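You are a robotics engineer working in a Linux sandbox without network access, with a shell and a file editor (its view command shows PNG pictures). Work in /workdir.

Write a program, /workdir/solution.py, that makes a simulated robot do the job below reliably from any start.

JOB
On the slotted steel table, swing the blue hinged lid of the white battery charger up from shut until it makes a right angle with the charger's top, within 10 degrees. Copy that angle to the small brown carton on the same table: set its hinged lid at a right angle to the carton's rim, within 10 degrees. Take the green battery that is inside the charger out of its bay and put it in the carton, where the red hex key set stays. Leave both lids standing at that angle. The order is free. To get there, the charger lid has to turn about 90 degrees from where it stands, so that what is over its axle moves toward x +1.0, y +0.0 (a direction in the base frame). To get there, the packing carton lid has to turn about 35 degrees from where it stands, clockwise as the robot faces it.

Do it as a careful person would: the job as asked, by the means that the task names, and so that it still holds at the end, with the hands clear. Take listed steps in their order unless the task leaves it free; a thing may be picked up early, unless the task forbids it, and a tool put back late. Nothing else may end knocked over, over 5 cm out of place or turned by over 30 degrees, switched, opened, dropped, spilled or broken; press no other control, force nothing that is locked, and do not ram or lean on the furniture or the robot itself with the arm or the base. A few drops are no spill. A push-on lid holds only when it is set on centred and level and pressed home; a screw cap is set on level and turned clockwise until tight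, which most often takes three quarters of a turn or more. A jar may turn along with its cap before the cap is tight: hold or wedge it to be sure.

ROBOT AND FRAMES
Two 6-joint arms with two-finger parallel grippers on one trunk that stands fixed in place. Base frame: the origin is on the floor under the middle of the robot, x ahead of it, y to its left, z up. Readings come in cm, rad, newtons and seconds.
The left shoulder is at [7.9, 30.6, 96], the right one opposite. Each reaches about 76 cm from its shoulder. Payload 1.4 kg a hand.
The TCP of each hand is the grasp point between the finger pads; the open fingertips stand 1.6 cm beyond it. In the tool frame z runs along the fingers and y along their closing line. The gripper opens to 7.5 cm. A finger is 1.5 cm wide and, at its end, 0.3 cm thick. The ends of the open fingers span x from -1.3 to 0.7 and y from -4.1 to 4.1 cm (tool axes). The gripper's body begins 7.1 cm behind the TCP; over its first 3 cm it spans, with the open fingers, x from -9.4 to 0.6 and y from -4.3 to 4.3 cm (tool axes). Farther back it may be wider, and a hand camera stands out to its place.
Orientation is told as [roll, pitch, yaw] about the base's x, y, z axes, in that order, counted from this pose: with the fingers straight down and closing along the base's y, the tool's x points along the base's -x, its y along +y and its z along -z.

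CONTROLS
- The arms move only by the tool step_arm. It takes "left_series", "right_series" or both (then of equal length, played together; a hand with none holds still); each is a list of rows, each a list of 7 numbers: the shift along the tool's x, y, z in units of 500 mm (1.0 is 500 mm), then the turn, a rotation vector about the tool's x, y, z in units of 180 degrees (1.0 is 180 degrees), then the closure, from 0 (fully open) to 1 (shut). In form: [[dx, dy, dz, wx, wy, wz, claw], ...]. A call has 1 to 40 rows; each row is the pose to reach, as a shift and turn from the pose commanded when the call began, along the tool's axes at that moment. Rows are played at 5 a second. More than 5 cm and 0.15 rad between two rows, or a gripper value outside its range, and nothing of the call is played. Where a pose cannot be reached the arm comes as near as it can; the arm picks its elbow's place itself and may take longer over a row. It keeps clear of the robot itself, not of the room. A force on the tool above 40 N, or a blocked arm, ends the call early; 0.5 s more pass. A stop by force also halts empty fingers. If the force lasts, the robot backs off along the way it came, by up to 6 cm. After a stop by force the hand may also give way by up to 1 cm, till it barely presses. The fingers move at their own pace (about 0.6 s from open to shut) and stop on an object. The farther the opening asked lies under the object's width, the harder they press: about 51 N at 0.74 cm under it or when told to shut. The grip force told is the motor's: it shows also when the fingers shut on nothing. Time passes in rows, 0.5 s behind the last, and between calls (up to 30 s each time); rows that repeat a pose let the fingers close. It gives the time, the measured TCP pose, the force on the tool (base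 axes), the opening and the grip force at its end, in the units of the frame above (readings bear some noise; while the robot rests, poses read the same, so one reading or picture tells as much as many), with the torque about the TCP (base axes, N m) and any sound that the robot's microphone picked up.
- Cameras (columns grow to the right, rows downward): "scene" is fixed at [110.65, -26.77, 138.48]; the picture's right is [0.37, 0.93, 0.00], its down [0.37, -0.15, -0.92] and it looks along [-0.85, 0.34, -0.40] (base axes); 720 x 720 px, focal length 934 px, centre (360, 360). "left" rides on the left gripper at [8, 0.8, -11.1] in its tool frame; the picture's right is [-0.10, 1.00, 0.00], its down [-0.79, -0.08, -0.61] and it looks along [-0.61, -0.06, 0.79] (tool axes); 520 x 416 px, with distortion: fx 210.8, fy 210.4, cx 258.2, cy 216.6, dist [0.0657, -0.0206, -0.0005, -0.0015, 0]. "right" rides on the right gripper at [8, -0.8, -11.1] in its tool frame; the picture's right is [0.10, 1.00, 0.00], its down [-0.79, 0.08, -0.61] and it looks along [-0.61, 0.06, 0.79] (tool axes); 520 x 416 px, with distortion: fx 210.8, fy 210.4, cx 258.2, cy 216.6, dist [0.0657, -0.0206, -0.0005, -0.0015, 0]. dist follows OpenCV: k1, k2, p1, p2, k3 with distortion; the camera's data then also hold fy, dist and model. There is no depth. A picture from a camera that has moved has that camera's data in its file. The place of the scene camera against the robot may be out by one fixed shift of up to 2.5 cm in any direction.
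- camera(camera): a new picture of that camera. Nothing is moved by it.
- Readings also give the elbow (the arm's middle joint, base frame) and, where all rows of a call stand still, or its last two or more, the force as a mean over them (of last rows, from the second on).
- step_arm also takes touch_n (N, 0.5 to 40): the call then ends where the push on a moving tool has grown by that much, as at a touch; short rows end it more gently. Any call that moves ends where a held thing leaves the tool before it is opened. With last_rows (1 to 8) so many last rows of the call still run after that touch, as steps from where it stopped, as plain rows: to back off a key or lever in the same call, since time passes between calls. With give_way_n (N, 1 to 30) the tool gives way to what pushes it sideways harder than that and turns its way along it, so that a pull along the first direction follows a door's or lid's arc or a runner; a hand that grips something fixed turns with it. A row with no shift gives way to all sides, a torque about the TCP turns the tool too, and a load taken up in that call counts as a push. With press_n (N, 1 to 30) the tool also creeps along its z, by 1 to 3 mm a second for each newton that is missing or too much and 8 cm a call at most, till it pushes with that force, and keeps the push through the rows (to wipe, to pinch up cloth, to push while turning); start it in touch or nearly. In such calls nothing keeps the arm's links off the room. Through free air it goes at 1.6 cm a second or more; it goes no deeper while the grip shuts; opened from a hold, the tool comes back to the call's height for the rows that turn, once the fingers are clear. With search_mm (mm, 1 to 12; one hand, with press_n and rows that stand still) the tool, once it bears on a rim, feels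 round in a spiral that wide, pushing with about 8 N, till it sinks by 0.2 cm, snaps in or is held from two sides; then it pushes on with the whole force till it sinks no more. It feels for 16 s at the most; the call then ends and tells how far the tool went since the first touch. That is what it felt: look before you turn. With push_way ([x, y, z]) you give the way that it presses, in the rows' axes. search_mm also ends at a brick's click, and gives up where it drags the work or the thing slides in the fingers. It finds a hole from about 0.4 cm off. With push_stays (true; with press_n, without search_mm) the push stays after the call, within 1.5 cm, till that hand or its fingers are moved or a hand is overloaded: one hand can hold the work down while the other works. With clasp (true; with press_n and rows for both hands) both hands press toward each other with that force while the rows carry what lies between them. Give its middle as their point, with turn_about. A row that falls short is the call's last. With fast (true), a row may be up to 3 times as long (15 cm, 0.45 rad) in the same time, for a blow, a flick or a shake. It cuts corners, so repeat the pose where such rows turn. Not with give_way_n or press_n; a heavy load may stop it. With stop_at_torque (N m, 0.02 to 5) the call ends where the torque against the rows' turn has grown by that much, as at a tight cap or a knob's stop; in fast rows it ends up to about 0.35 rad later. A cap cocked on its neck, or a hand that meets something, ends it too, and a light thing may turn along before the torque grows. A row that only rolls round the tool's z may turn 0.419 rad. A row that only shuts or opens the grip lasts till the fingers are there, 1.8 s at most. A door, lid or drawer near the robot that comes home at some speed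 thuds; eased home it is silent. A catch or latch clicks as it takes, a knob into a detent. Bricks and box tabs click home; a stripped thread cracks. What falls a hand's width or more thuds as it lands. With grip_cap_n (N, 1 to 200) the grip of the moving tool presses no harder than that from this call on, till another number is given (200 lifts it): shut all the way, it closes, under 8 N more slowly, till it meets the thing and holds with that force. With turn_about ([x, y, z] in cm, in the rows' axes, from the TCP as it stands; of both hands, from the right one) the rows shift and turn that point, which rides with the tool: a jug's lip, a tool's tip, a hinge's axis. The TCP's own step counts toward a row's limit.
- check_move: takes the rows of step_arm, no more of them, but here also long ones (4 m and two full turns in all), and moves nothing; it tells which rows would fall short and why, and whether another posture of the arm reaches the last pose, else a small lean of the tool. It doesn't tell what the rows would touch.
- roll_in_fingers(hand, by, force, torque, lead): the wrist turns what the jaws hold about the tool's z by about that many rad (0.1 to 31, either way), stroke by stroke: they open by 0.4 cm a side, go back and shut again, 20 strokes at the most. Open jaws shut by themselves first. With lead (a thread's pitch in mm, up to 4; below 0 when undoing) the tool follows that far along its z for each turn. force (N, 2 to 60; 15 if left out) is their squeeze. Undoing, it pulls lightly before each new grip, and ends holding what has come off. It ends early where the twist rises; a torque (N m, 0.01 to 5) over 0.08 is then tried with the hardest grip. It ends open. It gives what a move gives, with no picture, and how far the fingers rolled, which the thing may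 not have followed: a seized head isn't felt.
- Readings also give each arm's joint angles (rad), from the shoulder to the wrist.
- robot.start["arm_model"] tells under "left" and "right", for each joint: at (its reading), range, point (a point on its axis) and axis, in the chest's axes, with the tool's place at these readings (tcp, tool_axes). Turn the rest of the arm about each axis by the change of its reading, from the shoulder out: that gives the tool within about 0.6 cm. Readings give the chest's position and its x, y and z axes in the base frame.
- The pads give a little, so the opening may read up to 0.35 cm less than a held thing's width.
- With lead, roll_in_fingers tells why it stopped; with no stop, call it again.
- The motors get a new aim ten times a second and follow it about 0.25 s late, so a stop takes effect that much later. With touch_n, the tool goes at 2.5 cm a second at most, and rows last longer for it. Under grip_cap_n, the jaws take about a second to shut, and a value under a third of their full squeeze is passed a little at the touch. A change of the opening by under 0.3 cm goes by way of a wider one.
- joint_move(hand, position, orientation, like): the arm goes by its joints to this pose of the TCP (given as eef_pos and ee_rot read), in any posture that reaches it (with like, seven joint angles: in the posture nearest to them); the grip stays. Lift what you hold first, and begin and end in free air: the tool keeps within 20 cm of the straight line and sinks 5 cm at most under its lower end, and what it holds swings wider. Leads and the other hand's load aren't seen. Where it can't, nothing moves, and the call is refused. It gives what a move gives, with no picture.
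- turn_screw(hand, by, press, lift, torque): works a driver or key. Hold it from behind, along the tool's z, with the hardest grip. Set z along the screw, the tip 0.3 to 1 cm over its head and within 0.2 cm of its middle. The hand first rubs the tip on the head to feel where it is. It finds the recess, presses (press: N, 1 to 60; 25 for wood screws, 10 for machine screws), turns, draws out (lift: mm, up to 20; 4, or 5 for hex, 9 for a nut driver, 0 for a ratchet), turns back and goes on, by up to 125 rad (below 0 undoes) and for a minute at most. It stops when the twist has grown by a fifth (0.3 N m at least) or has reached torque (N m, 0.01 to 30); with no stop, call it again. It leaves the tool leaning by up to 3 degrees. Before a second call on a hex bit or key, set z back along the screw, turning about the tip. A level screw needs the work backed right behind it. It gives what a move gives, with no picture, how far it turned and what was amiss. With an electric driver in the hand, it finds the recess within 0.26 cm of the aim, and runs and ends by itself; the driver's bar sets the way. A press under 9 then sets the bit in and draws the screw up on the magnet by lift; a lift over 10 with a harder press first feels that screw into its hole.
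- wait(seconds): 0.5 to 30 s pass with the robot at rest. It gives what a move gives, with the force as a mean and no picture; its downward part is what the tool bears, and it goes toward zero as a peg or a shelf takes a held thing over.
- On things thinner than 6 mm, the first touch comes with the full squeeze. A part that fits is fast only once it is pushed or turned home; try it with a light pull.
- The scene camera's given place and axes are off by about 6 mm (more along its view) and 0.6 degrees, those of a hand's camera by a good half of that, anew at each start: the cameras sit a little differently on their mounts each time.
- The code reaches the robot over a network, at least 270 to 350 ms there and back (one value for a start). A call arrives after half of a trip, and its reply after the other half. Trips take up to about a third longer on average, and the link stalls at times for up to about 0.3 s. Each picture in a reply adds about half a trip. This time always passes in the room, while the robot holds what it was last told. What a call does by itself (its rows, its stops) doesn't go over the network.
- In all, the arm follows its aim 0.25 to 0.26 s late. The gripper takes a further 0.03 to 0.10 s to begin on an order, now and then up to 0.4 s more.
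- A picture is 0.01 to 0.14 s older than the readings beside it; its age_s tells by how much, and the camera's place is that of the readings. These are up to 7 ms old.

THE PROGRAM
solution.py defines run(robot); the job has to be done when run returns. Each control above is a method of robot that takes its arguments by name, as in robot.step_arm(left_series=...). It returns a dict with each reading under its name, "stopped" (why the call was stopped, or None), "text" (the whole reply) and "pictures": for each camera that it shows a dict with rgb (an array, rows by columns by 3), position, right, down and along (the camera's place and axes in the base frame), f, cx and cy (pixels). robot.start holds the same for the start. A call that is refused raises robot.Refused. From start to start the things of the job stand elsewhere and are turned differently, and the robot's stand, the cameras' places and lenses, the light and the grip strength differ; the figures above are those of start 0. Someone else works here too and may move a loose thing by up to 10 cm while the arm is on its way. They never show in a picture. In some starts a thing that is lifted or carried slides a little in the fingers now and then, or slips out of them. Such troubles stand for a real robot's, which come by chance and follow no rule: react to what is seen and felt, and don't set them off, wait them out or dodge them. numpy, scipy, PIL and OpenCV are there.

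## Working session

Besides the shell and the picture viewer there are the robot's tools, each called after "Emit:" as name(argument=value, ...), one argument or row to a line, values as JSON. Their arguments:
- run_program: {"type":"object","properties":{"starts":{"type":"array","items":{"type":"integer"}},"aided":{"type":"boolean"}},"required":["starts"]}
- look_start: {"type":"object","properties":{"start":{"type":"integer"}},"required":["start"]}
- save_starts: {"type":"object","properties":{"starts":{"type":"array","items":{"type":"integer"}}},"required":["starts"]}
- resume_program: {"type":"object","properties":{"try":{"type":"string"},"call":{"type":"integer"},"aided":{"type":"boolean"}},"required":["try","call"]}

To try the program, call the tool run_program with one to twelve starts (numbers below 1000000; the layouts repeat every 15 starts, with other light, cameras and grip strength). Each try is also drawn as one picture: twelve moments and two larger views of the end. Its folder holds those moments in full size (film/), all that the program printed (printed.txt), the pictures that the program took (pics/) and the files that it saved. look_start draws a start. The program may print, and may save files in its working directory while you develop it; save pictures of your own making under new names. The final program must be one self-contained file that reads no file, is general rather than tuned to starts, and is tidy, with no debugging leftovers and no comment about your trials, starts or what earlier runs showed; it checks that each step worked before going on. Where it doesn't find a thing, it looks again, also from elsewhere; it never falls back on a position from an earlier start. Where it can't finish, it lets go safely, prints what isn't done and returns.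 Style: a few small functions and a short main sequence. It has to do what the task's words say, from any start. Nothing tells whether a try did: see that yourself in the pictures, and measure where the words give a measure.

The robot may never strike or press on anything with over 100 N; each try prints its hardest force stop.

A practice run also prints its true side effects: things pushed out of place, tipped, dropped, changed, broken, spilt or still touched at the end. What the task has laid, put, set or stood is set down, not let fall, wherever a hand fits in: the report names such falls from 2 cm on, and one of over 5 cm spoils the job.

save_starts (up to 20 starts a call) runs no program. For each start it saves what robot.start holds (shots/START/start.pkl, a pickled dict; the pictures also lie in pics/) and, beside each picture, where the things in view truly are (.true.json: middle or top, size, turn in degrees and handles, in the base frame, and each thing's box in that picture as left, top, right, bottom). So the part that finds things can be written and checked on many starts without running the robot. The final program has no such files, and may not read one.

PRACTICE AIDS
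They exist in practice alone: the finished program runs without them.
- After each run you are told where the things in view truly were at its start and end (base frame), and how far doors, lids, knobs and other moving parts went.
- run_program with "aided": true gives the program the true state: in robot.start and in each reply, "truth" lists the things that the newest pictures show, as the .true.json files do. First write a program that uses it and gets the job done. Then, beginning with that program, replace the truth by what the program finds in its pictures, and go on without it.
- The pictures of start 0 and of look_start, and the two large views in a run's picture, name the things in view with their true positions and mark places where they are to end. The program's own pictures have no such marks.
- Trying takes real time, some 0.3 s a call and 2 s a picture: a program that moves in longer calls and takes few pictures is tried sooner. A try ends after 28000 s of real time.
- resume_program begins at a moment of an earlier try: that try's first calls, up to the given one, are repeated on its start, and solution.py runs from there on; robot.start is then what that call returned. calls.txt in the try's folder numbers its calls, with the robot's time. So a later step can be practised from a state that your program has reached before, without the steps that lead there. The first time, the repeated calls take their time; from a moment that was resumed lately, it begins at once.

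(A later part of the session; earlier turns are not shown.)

View /tmp/m0.png

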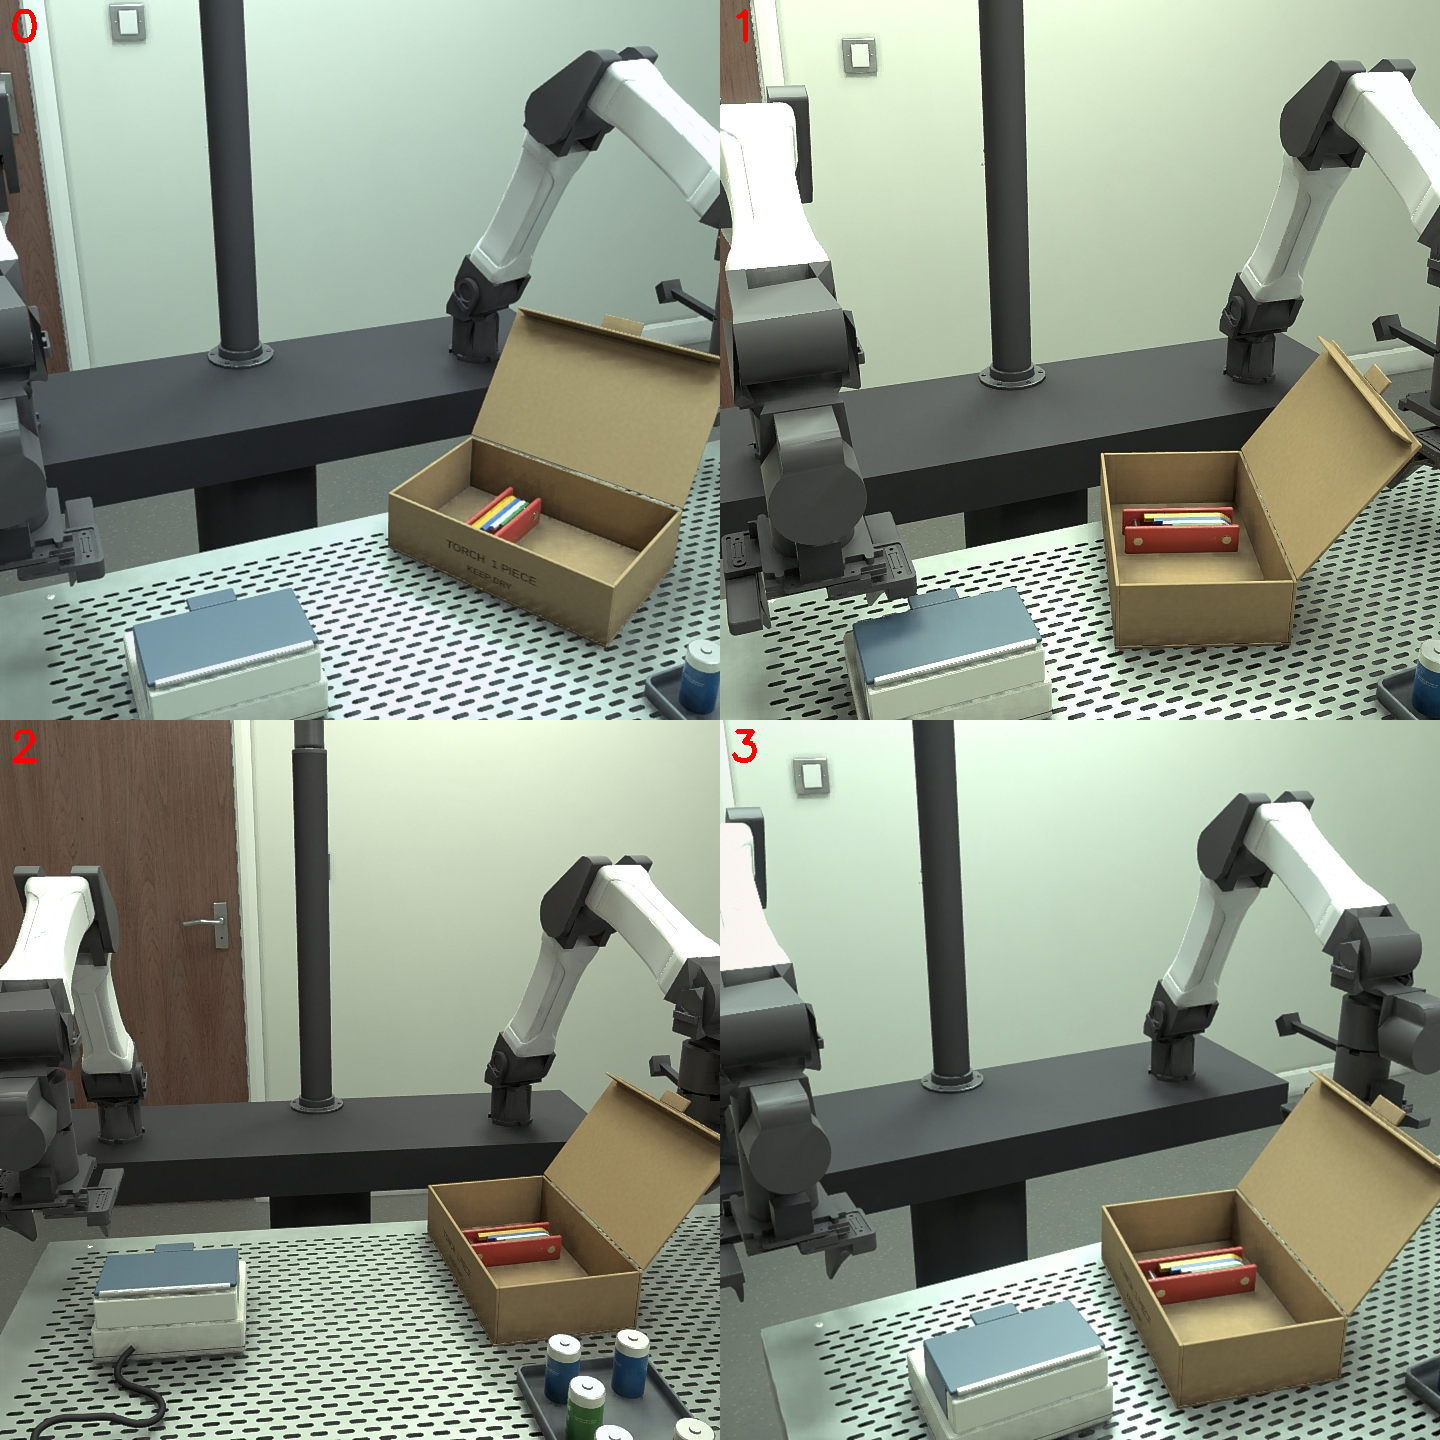

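View /tmp/m1.png

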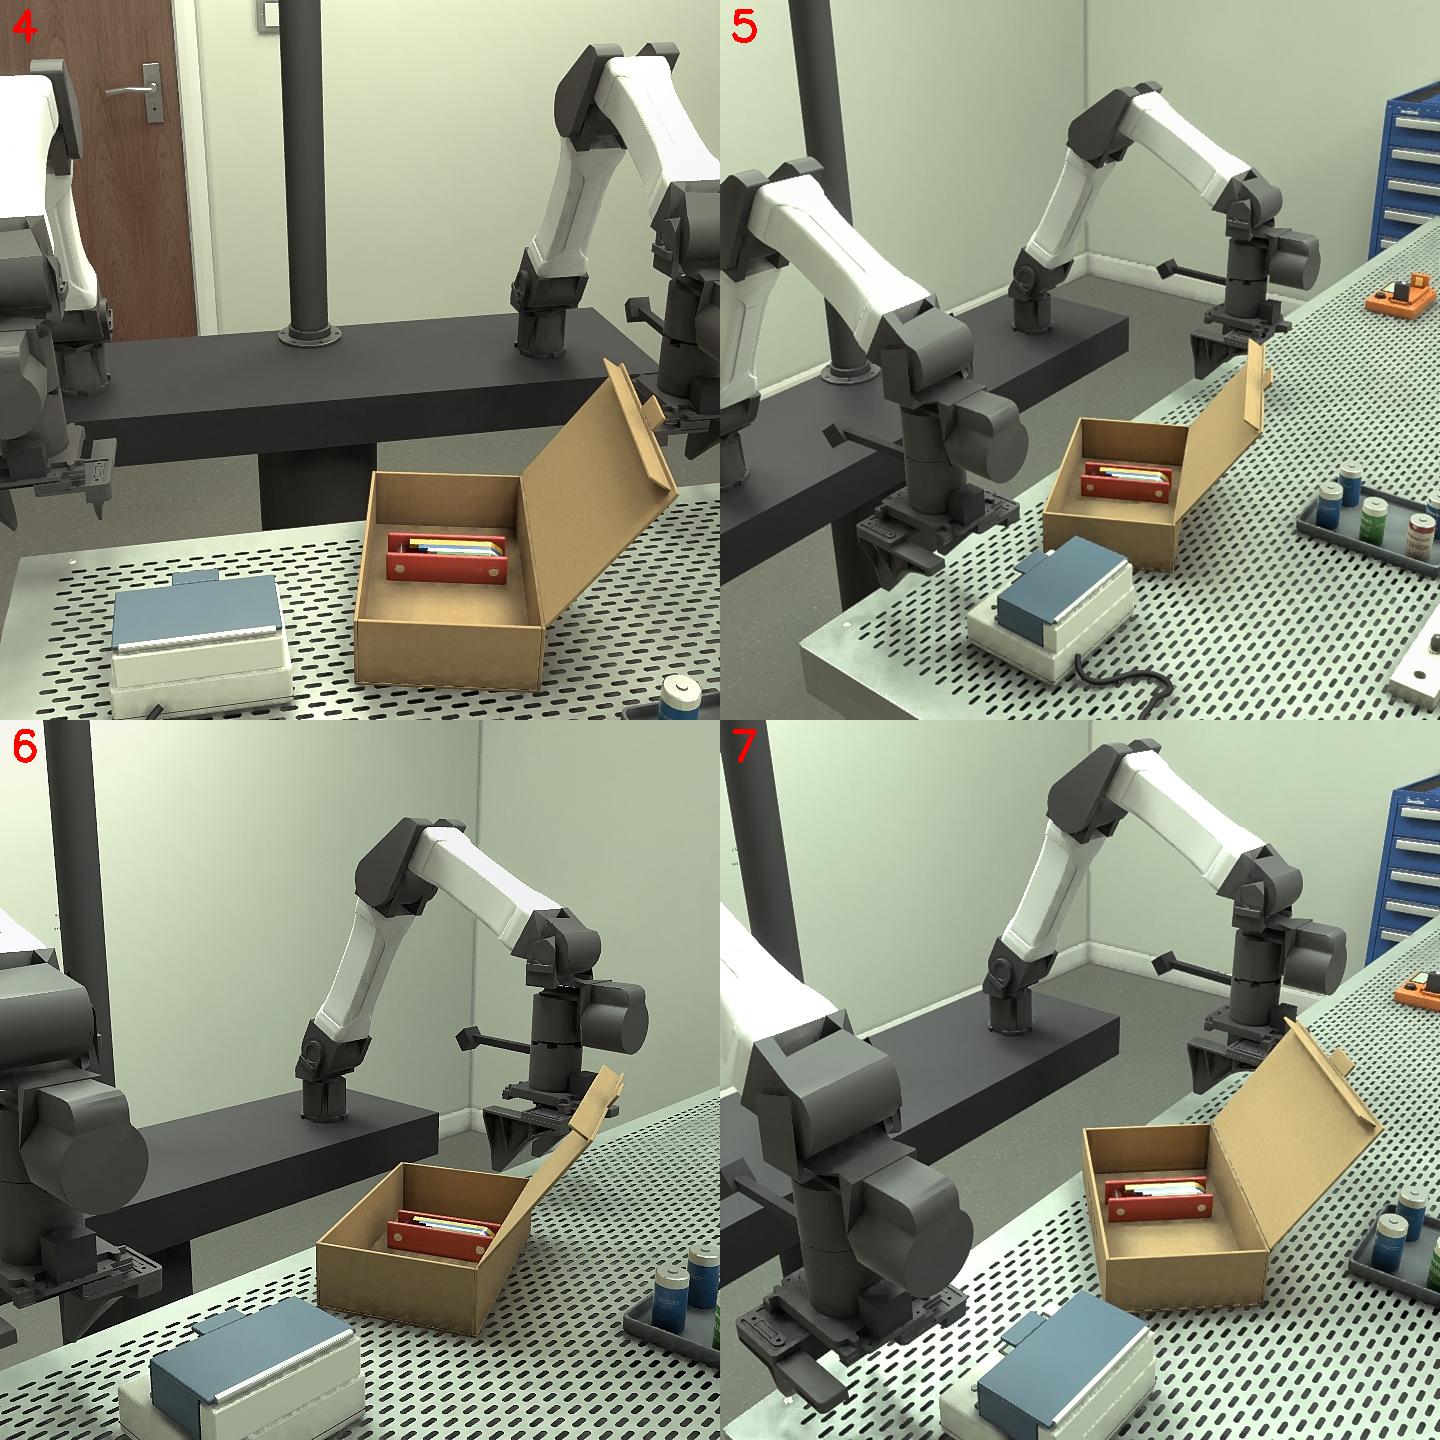

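View /tmp/m2.png

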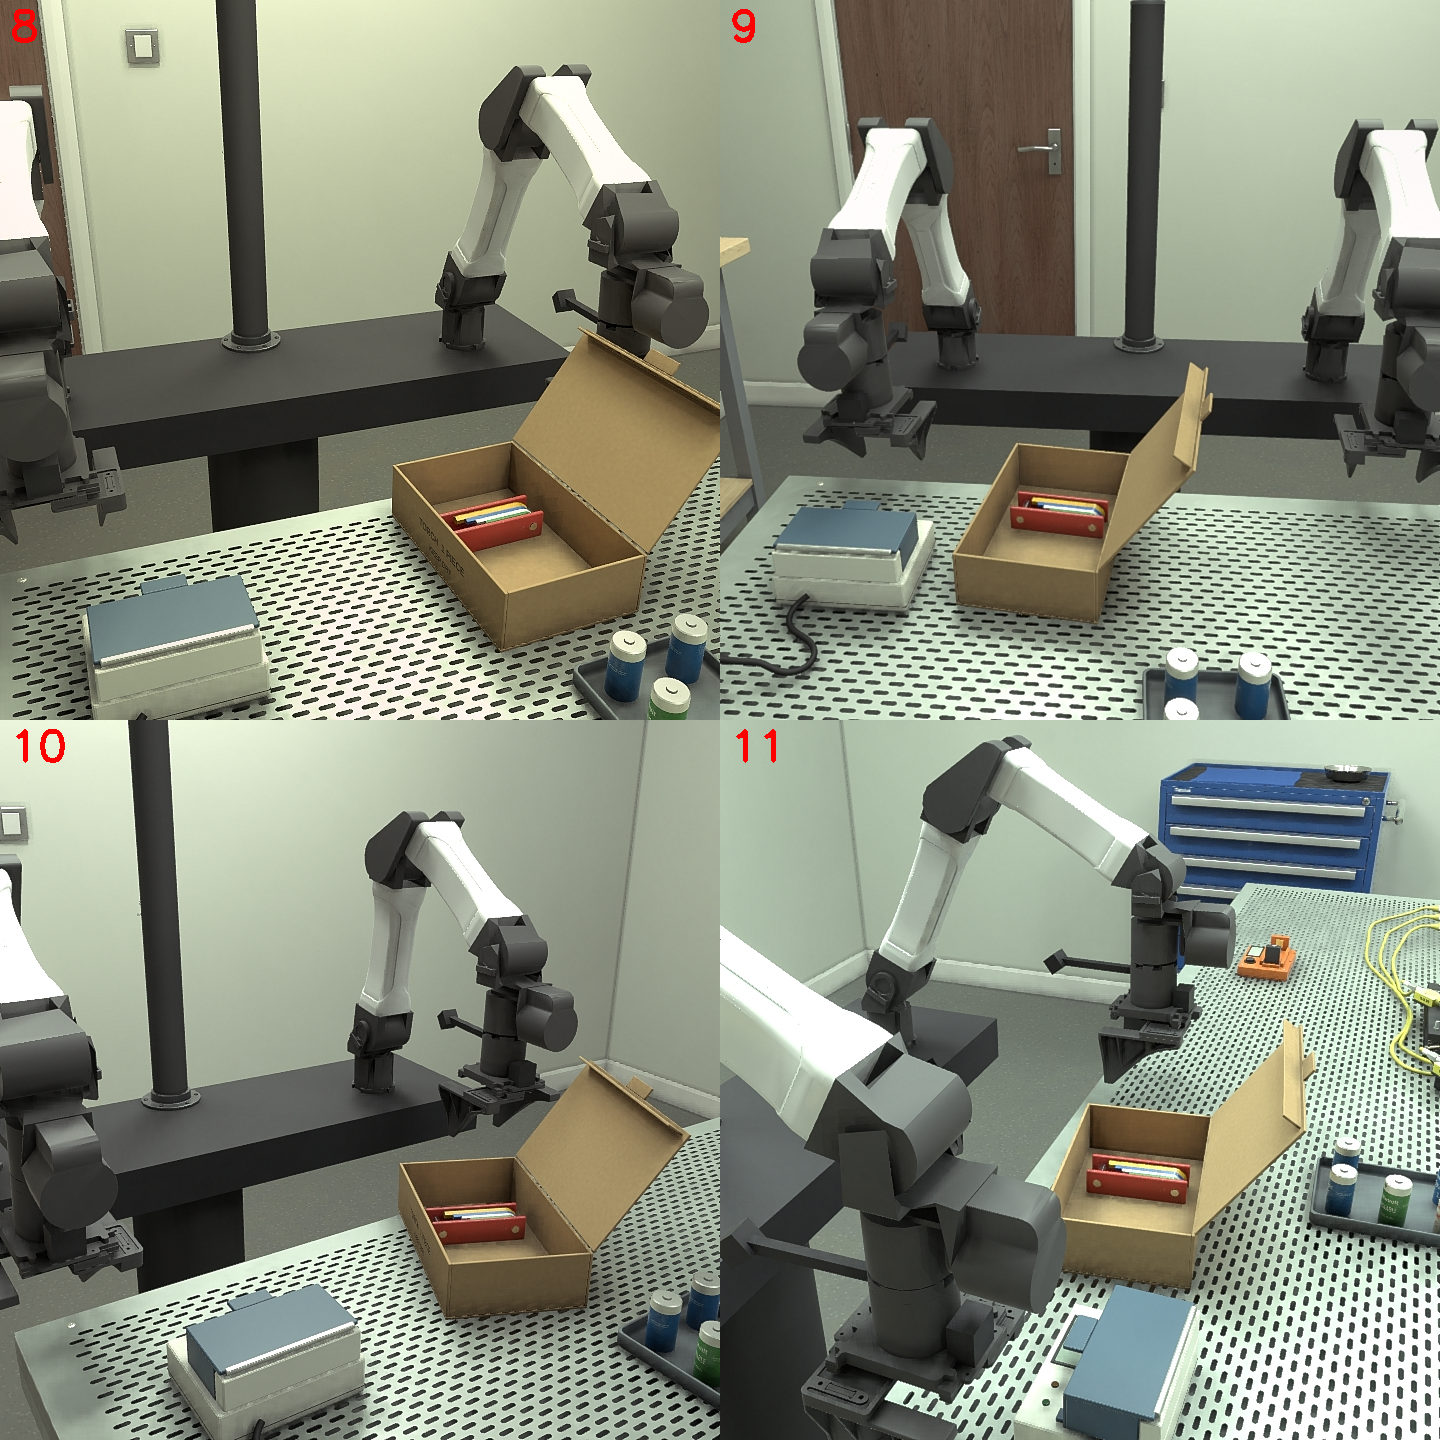

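View /tmp/m3.png

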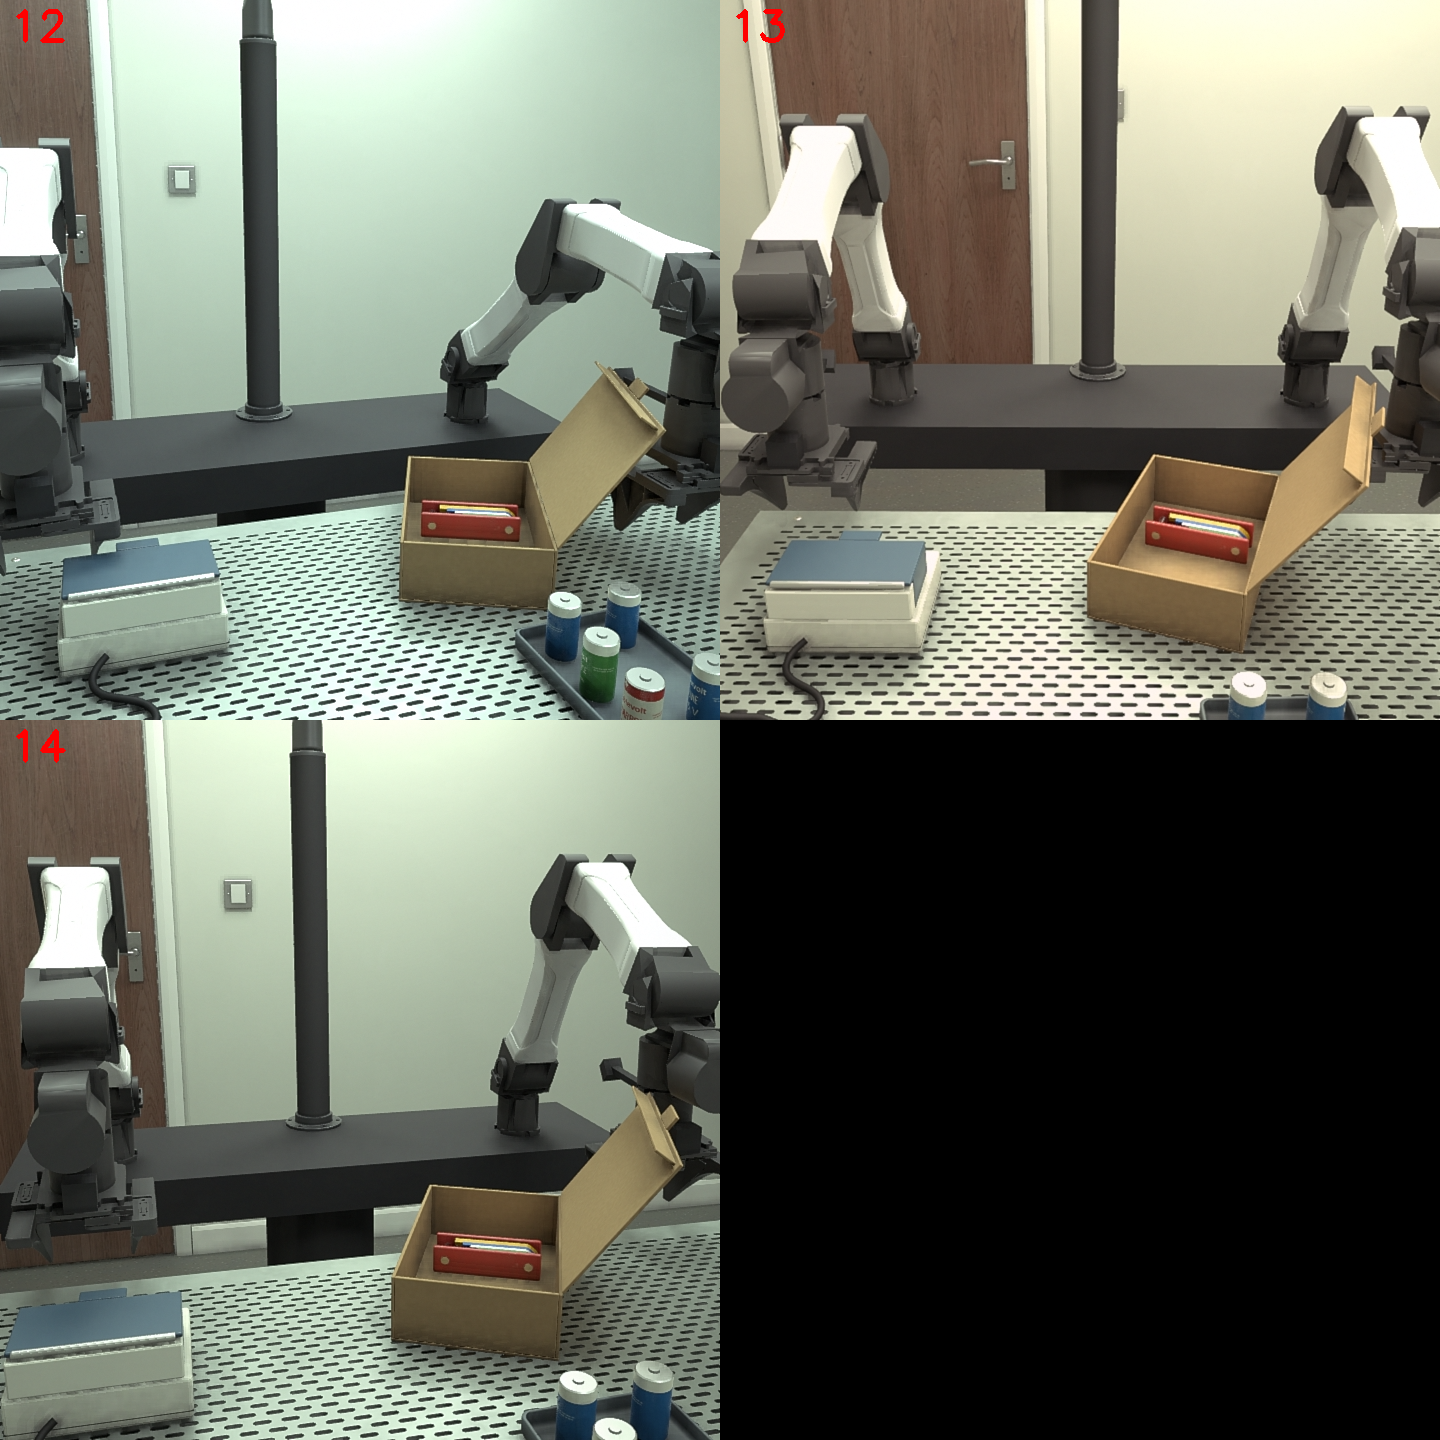

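```bash
mkdir -p /workdir/dev && cd /workdir/dev && cat > lib0.py <<'E'
import pickle, time
import numpy as np, cv2
from scipy.spatial.transform import Rotation as Rot
DOWN = np.diag([-1.0, 1.0, -1.0])
def rot(axis, deg): return Rot.from_euler(axis, deg, degrees=True).as_matrix()
def tool(yaw=0, tilt=0, roll=0): return rot('z', yaw) @ rot('y', -tilt) @ DOWN @ rot('z', roll)
class Hand:
    def __init__(s, robot, side):
        s.robot, s.side, s.claw = robot, side, 0.0
        s.take(robot.start)
    def take(s, r):
        s.r = r
        s.p = np.array(r[s.side + '_eef_pos'], float)
        s.R = Rot.from_euler('xyz', r[s.side + '_ee_rot']).as_matrix() @ DOWN
    def rows(s, way, step=3.0, turn=0.12, claw=None):
        claw = s.claw if claw is None else claw
        rows, p0, R0 = [], s.p, s.R
        for p, R in way:
            p = np.array(p, float)
            w = Rot.from_matrix(R0.T @ R).as_rotvec()
            n = max(1, int(np.ceil(max(np.linalg.norm(p - p0) / step, np.linalg.norm(w) / turn))))
            for k in range(1, n + 1):
                pk = p0 + (p - p0) * k / n
                Rk = R0 @ Rot.from_rotvec(w * k / n).as_matrix()
                rows.append([*(s.R.T @ (pk - s.p) / 50), *(Rot.from_matrix(s.R.T @ Rk).as_rotvec() / np.pi), claw])
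            p0, R0 = p, R
        return [[float(v) for v in r] for r in rows]
    def move(s, way, step=3.0, turn=0.12, claw=None, hold=1, **kw):
        if claw is not None: s.claw = claw
        rows = s.rows(way, step, turn)
        rows += [rows[-1]] * hold
        assert len(rows) <= 40, len(rows)
        r = s.robot.step_arm(**{s.side + '_series': rows}, **kw)
        s.take(r)
        p, R = way[-1]
        print(s.side, 't', r['t'], 'at', s.p, 'err', np.round(s.p - p, 2), np.round(np.degrees(Rot.from_matrix(s.R @ R.T).as_rotvec()), 1),
              'F', r[s.side + '_ft_force'], 'open', r[s.side + '_opening'], 'stop', r['stopped'], list(r.get('pictures', {})))
        return r
LOG = []
def snap(robot, cam, tag=''):
    r = robot.camera(camera=cam)
    LOG.append((tag, cam, r))
    pickle.dump(LOG, open('log.pkl', 'wb'))
    return r
def truth(r, name):
    return [t for t in (r['truth']['things'] if isinstance(r['truth'], dict) else r['truth']) if t['name'] == name][0]
E
cat > e1.py <<'E'
def run(robot):
    print(robot.start['truth'])
    R = Hand(robot, 'right'); L = Hand(robot, 'left')
    c = np.array(truth(robot.start, 'battery charger')['centre'])
    r = R.move([(R.p + [0, 0, 14], tool())])
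    print(r['text']); print(r.keys())
    R.move([(c + [-3, 0, 14], tool())])
    r = snap(robot, 'right'); print(r['text'], r.keys())
    R.move([(c + [-6, 0, 9], tool(0, 20))]); snap(robot, 'right')
    R.move([(c + [-9, 0, 6], tool(0, 40))]); snap(robot, 'right')
    R.move([(c + [-9, 0, 6], tool(0, 40))], claw=1); snap(robot, 'right')
    snap(robot, 'scene')
    R.move([(c + [-3, -8, 8], tool(45, 10))], claw=0); snap(robot, 'right')
    R.move([(c + [-3, 0, 16], tool(0, -20))]); snap(robot, 'right')
    snap(robot, 'scene')
E
cat lib0.py e1.py > ../solution.py
```

```text
(no output)
```

Emit:
run_program(
  starts=[0],
  aided=true,
)

```text
start 0: the program ran to its end; ended at 16 s after 15 calls; force stops 0; side effects: none; picture: runs/002_start0/film.png
truly, at the start (base frame, cm): charger lid middle [56.0, -17.0, 91.2], turned to 0.1 degrees (shut 0.0, open 105.0); packing carton lid middle [43.0, 23.1, 97.6], turned to 125.0 degrees (shut 0.0, open 125.0); packing carton middle [48.6, 13.2, 88.0], turned 30.0 degrees; battery charger middle [55.2, -17.0, 88.2], turned -90.0 degrees; hex key set middle [45.6, 11.5, 86.7], turned -60.0 degrees; alkaline battery middle [69.3, 20.8, 87.9], turned -140.0 degrees; alkaline battery middle [69.3, 15.1, 87.9], turned -115.0 degrees; battery tray middle [74.5, 18.0, 85.8], turned -88.0 degrees; limit switch roller lever middle [79.3, 56.6, 87.6], turned to -0.0 degrees (shut 0.0, open 9.0); rechargeable battery middle [74.5, 14.9, 87.9], turned -65.0 degrees
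truly, at the end (base frame, cm): charger lid middle [56.0, -17.0, 91.2], turned to 0.1 degrees (shut 0.0, open 105.0); packing carton lid middle [43.0, 23.1, 97.6], turned to 125.0 degrees (shut 0.0, open 125.0); packing carton middle [48.6, 13.2, 88.0], turned 30.0 degrees; battery charger middle [55.2, -17.0, 88.2], turned -90.0 degrees; battery charger cord middle [67.9, -20.9, 86.5]; battery charger plug middle [77.9, -25.0, 87.1], turned -90.0 degrees; hex key set middle [45.6, 11.5, 86.7], turned -60.0 degrees; alkaline battery middle [69.3, 20.8, 87.9], turned -140.0 degrees; alkaline battery middle [69.3, 15.1, 87.9], turned -115.0 degrees; blackened torch bulb middle [86.5, 0.0, 86.9], turned -90.0 degrees; battery tray middle [74.5, 18.0, 85.8], turned -88.0 degrees; limit switch roller lever middle [79.3, 56.6, 87.6], turned to -0.0 degrees (shut 0.0, open 9.0); bulb rack middle [86.5, 2.0, 85.8], turned -90.0 degrees; rechargeable battery middle [74.5, 14.9, 87.9], turned -65.0 degrees
truly, parts that move: charger lid turns from 0 (shut) to 105 (open) degrees: 0.1 at the start, 0.1 to 0.1 on the way, 0.1 at the end; packing carton lid turns from 0 (shut) to 125 (open) degrees: 125 at the start, 125 to 125 on the way, 125 at the end; limit switch roller lever turns from 0 (shut) to 9 (open) degrees: -0 at the start, -0 to -0 on the way, -0 at the end
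ot': [77.4, 56.4, 87.1], 'now': -0.0, 'shut_open': [0.0, 9.0]}, {'name': 'rechargeable battery', 'centre': [74.5, 14.9, 87.9], 'size': [2.6, 2.6, 5.0], 'yaw': -65.0, 'tilt': 0, 'foot_top_z': [85.4, 90.4]}]
right t 1.8 at [ 39.62 -30.38 101.  ] err [-0.18 -0.09 -1.46] [-0.3 -0.4 -0.2] F [-5.7, 0.1, -2.6] open 7.52 stop None []
t: 1.8
left_eef_pos: [37.86, 40.96, 88.63]
left_ee_rot: [0.011, -0.002, -0.01]
left_ft_force: [-0.2, 0.9, 0.6]
left_torque: [-0.02, -0.02, 0.0]
left_opening: 7.53
left_gripper_force: 0.1
left_joint angles: [-0.288, 0.452, 0.0, 1.644, 1.04, 1.581, -0.298]
left_elbow: [18.92, 33.89, 119.68]
right_eef_pos: [39.62, -30.38, 101.0]
right_ee_rot: [-0.005, -0.007, -0.003]
right_ft_force: [-5.7, 0.1, -2.6]
right_torque: [-0.02, -0.02, 0.01]
right_opening: 7.52
right_gripper_force: 0.1
right_joint angles: [-0.009, 0.436, 0.0, 1.171, 1.527, 1.576, -0.003]
right_elbow: [19.05, -30.23, 119.91]
right hand out of reach, approached as far as the arm can: row 5 (row 5: joint 4 at its end (1 is at the shoulder); short by 1.4 cm and 0.0 rad)
right joints allow a turn about the tool's z of: [2.094, -2.094]
chest position: [0.0, 0.01, 96.01]
chest axes: [[1.0, 0.0, 0.0], [0.0, 1.0, 0.0], [0.0, 0.0, 1.0]]
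dict_keys(['stopped', 'text', 't', 'left_eef_pos', 'left_ee_rot', 'left_ft_force', 'left_torque', 'left_opening', 'left_gripper_force', 'left_joint angles', 'left_elbow', 'right_eef_pos', 'right_ee_rot', 'right_ft_force', 'right_torque', 'right_opening', 'right_gripper_force', 'right_joint angles', 'right_elbow', 'right hand out of reach, approached as far as the arm can', "right joints allow a turn about the tool's z of", 'chest position', 'chest axes', 'truth', 'pictures'])
right t 2.8 at [ 40.23 -29.96 101.  ] err [-11.97 -12.96  -1.2 ] [-0.1 -1.  -0.1] F [-1.9, 0.4, -0.6] open 7.52 stop None []
taken dict_keys(['stopped', 'text', 'taken', 'truth', 'pictures'])
right t 5.5 at [ 49.01 -16.74  97.39] err [-0.19  0.26  0.19] [0.2 0.5 0.3] F [-1.4, -1.0, -0.2] open 7.52 stop None []
right t 7.6 at [ 46.34 -16.96  93.59] err [ 0.14  0.04 -0.61] [-0.1  0.9 -0.2] F [4.4, 1.1, 0.3] open 7.52 stop None []
right t 9.8 at [ 46.16 -17.01  94.18] err [-0.04 -0.01 -0.02] [-0.  -0.4 -0.2] F [3.9, 0.8, 0.8] open 0.0 stop None []
right t 13.4 at [ 52.64 -24.84  96.62] err [0.44 0.16 0.42] [-0. -2.  0.] F [-11.5, -1.5, -6.1] open 7.5 stop None []
right t 15.0 at [ 53.09 -24.82  97.07] err [ 0.89 -7.82 -7.13] [ 10.7 -31.7  44.3] F [-6.5, 0.2, -4.1] open 7.5 stop None []
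```

```bash
cd /workdir; ls -R runs/002_start0 | head -60; cat runs/002_start0/calls.txt | cut -c1-200; cat > dev/mont.py <<'E'
import sys,cv2,numpy as np
def mont(ims,cols,out,scale=1):
    h=max(i.shape[0] for i in ims); w=max(i.shape[1] for i in ims)
    ims=[cv2.copyMakeBorder(i,0,h-i.shape[0],0,w-i.shape[1],0) for i in ims]
    while len(ims)%cols: ims.append(ims[0]*0)
    m=np.vstack([np.hstack(ims[k:k+cols]) for k in range(0,len(ims),cols)])
    if scale!=1: m=cv2.resize(m,None,fx=scale,fy=scale,interpolation=cv2.INTER_AREA if scale<1 else cv2.INTER_CUBIC)
    cv2.imwrite(out,m)
if __name__=='__main__':
    mont([cv2.imread(f) for f in sys.argv[3:]],int(sys.argv[1]),'/tmp/m.png',float(sys.argv[2]))
E
python3 dev/mont.py 3 1 $(ls runs/002_start0/pics/*right.png | tail -n 6)
```

```text
runs/002_start0:
calls.txt
film
film.png
log.pkl
pics
printed.txt
solution.py

runs/002_start0/film:
00_0s.png
01_0s.png
02_6s.png
03_6s.png
04_6s.png
05_11s.png
06_11s.png
07_16s.png
08_16s.png
09_16s.png
10_16s.png
11_16s.png

runs/002_start0/pics:
000_left.json
000_left.png
000_right.json
000_right.png
000_scene.json
000_scene.png
003_right.json
003_right.png
006_right.json
006_right.png
008_right.json
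008_right.png
010_right.json
010_right.png
011_scene.json
011_scene.png
013_right.json
013_right.png
015_right.json
015_right.png
016_scene.json
016_scene.png
1 1.8 s step_arm
2 2.8 s step_arm
3 3.1 s camera
4 5.5 s step_arm
5 5.8 s camera
6 7.6 s step_arm
7 7.9 s camera
8 9.8 s step_arm
9 10.1 s camera
10 10.6 s camera
11 13.4 s step_arm
12 13.8 s camera
13 15.0 s step_arm
14 15.3 s camera
15 15.8 s camera
```

View /tmp/m.png

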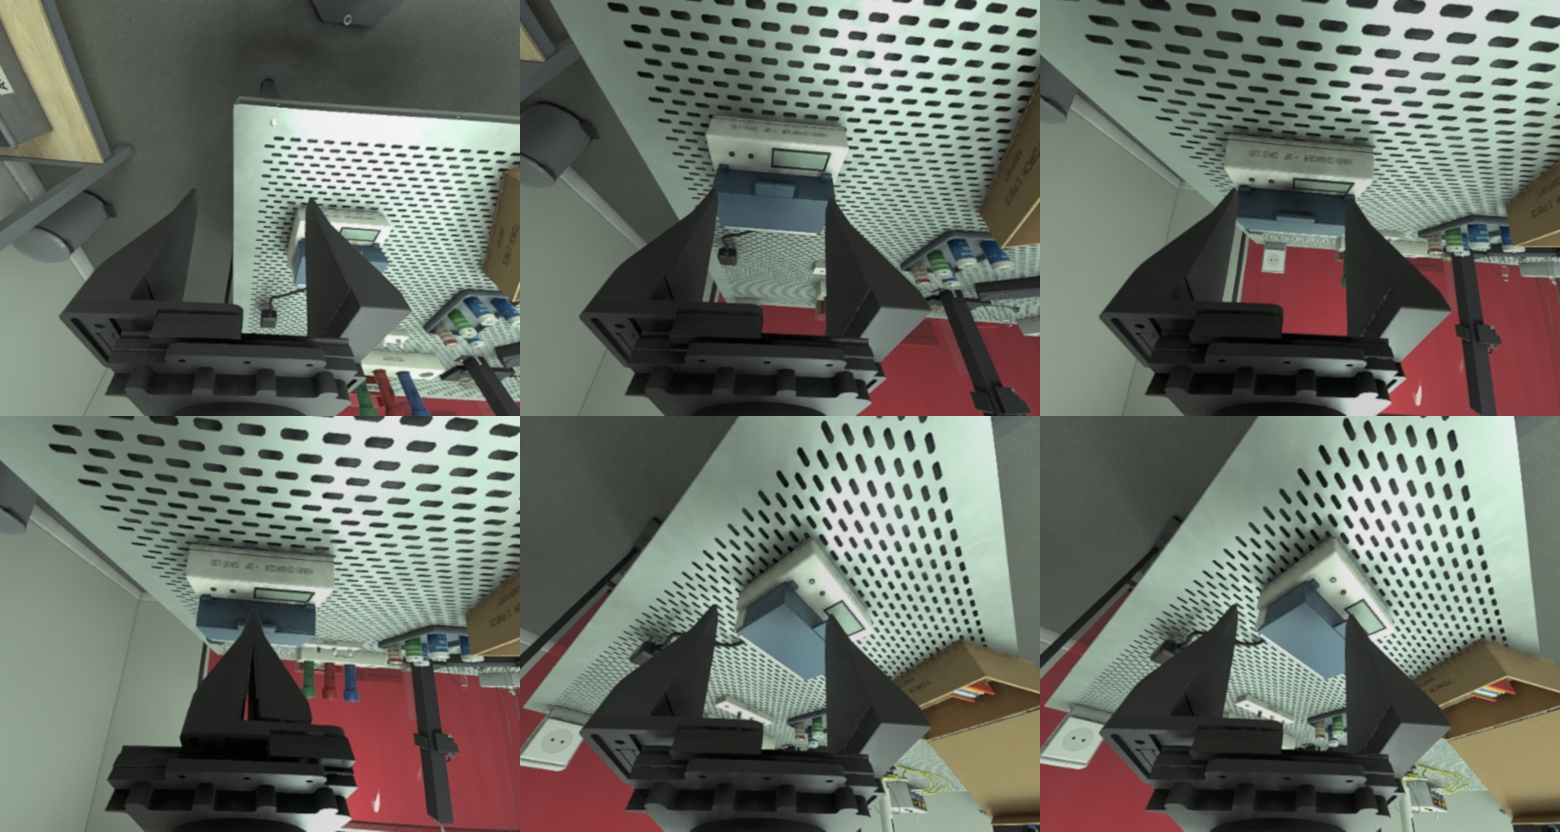

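```bash
cd /workdir; python3 - <<'E'
import cv2,pickle,sys
sys.path.insert(0,'dev')
from mont import mont
def crop(f,x,y,w,h,s,flip=False):
    im=cv2.imread(f)[y:y+h,x:x+w]
    im=cv2.resize(im,None,fx=s,fy=s,interpolation=cv2.INTER_CUBIC)
    return im[::-1,::-1] if flip else im
p='runs/002_start0/pics/'
mont([crop(p+'006_right.png',170,100,175,150,4,True),crop(p+'013_right.png',200,115,175,150,4,True),
 crop('shots/5/pics/000_scene.png',240,525,175,150,4),crop('shots/11/pics/000_scene.png',290,565,175,150,4)],2,'/tmp/m.png')
for t,c,r in pickle.load(open('runs/002_start0/log.pkl','rb'))[:2]:
    print(r['text'],r['taken'],{k:v for k,v in r['pictures'][c].items() if k!='rgb'}); print([x for x in r['truth'] if 'charger' in x['name']])
E
```

```text
taken  {'position': array([ 31.9 , -30.68, 111.96]), 'right': array([-0.0942,  0.9956, -0.003 ]), 'down': array([0.7766, 0.0754, 0.6255]), 'along': array([ 0.6229,  0.0567, -0.7803]), 'f': 210.8, 'cx': 258.2, 'cy': 216.6, 'fy': 210.4, 'dist': array([ 0.0657, -0.0206, -0.0005, -0.0015,  0.    ]), 'model': 'radial', 'age_s': 0.022}
[{'name': 'charger lid', 'centre': [56.0, -17.0, 91.2], 'handles': [[52.6, -17.0, 91.8]], 'moves': 'turns', 'axis': [0.0, 1.0, 0.0], 'pivot': [60.0, -17.0, 91.7], 'now': 0.1, 'shut_open': [0.0, 105.0]}, {'name': 'battery charger', 'centre': [55.2, -17.0, 88.2], 'size': [13.0, 10.5, 6.4], 'yaw': -90.0, 'tilt': 0, 'foot_top_z': [85.0, 91.4]}, {'name': 'battery charger cord', 'centre': [67.9, -20.9, 86.5], 'corners': [[74.9, -25.0, 88.2], [66.6, -17.0, 85.5], [60.6, -20.0, 86.7], [74.9, -25.0, 88.2]], 'top_z': 88.2}, {'name': 'battery charger plug', 'centre': [77.9, -25.0, 87.1], 'size': [3.6, 4.0, 4.3], 'yaw': -90.0, 'tilt': 2, 'foot_top_z': [84.9, 89.4]}]
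taken  {'position': array([ 37.65, -17.56, 105.13]), 'right': array([-0.0952,  0.9951, -0.0284]), 'down': array([0.5377, 0.0755, 0.8398]), 'along': array([ 0.8378,  0.0647, -0.5422]), 'f': 210.8, 'cx': 258.2, 'cy': 216.6, 'fy': 210.4, 'dist': array([ 0.0657, -0.0206, -0.0005, -0.0015,  0.    ]), 'model': 'radial', 'age_s': 0.051}
[{'name': 'charger lid', 'centre': [56.0, -17.0, 91.2], 'handles': [[52.6, -17.0, 91.8]], 'moves': 'turns', 'axis': [0.0, 1.0, 0.0], 'pivot': [60.0, -17.0, 91.7], 'now': 0.1, 'shut_open': [0.0, 105.0]}, {'name': 'battery charger', 'centre': [55.2, -17.0, 88.2], 'size': [13.0, 10.5, 6.4], 'yaw': -90.0, 'tilt': 0, 'foot_top_z': [85.0, 91.4]}, {'name': 'battery charger cord', 'centre': [67.9, -20.9, 86.5], 'corners': [[74.9, -25.0, 88.2], [66.6, -17.0, 85.5], [60.6, -20.0, 86.7], [74.9, -25.0, 88.2]], 'top_z': 88.2}, {'name': 'battery charger plug', 'centre': [77.9, -25.0, 87.1], 'size': [3.6, 4.0, 4.3], 'yaw': -90.0, 'tilt': 2, 'foot_top_z': [84.9, 89.4]}]
```

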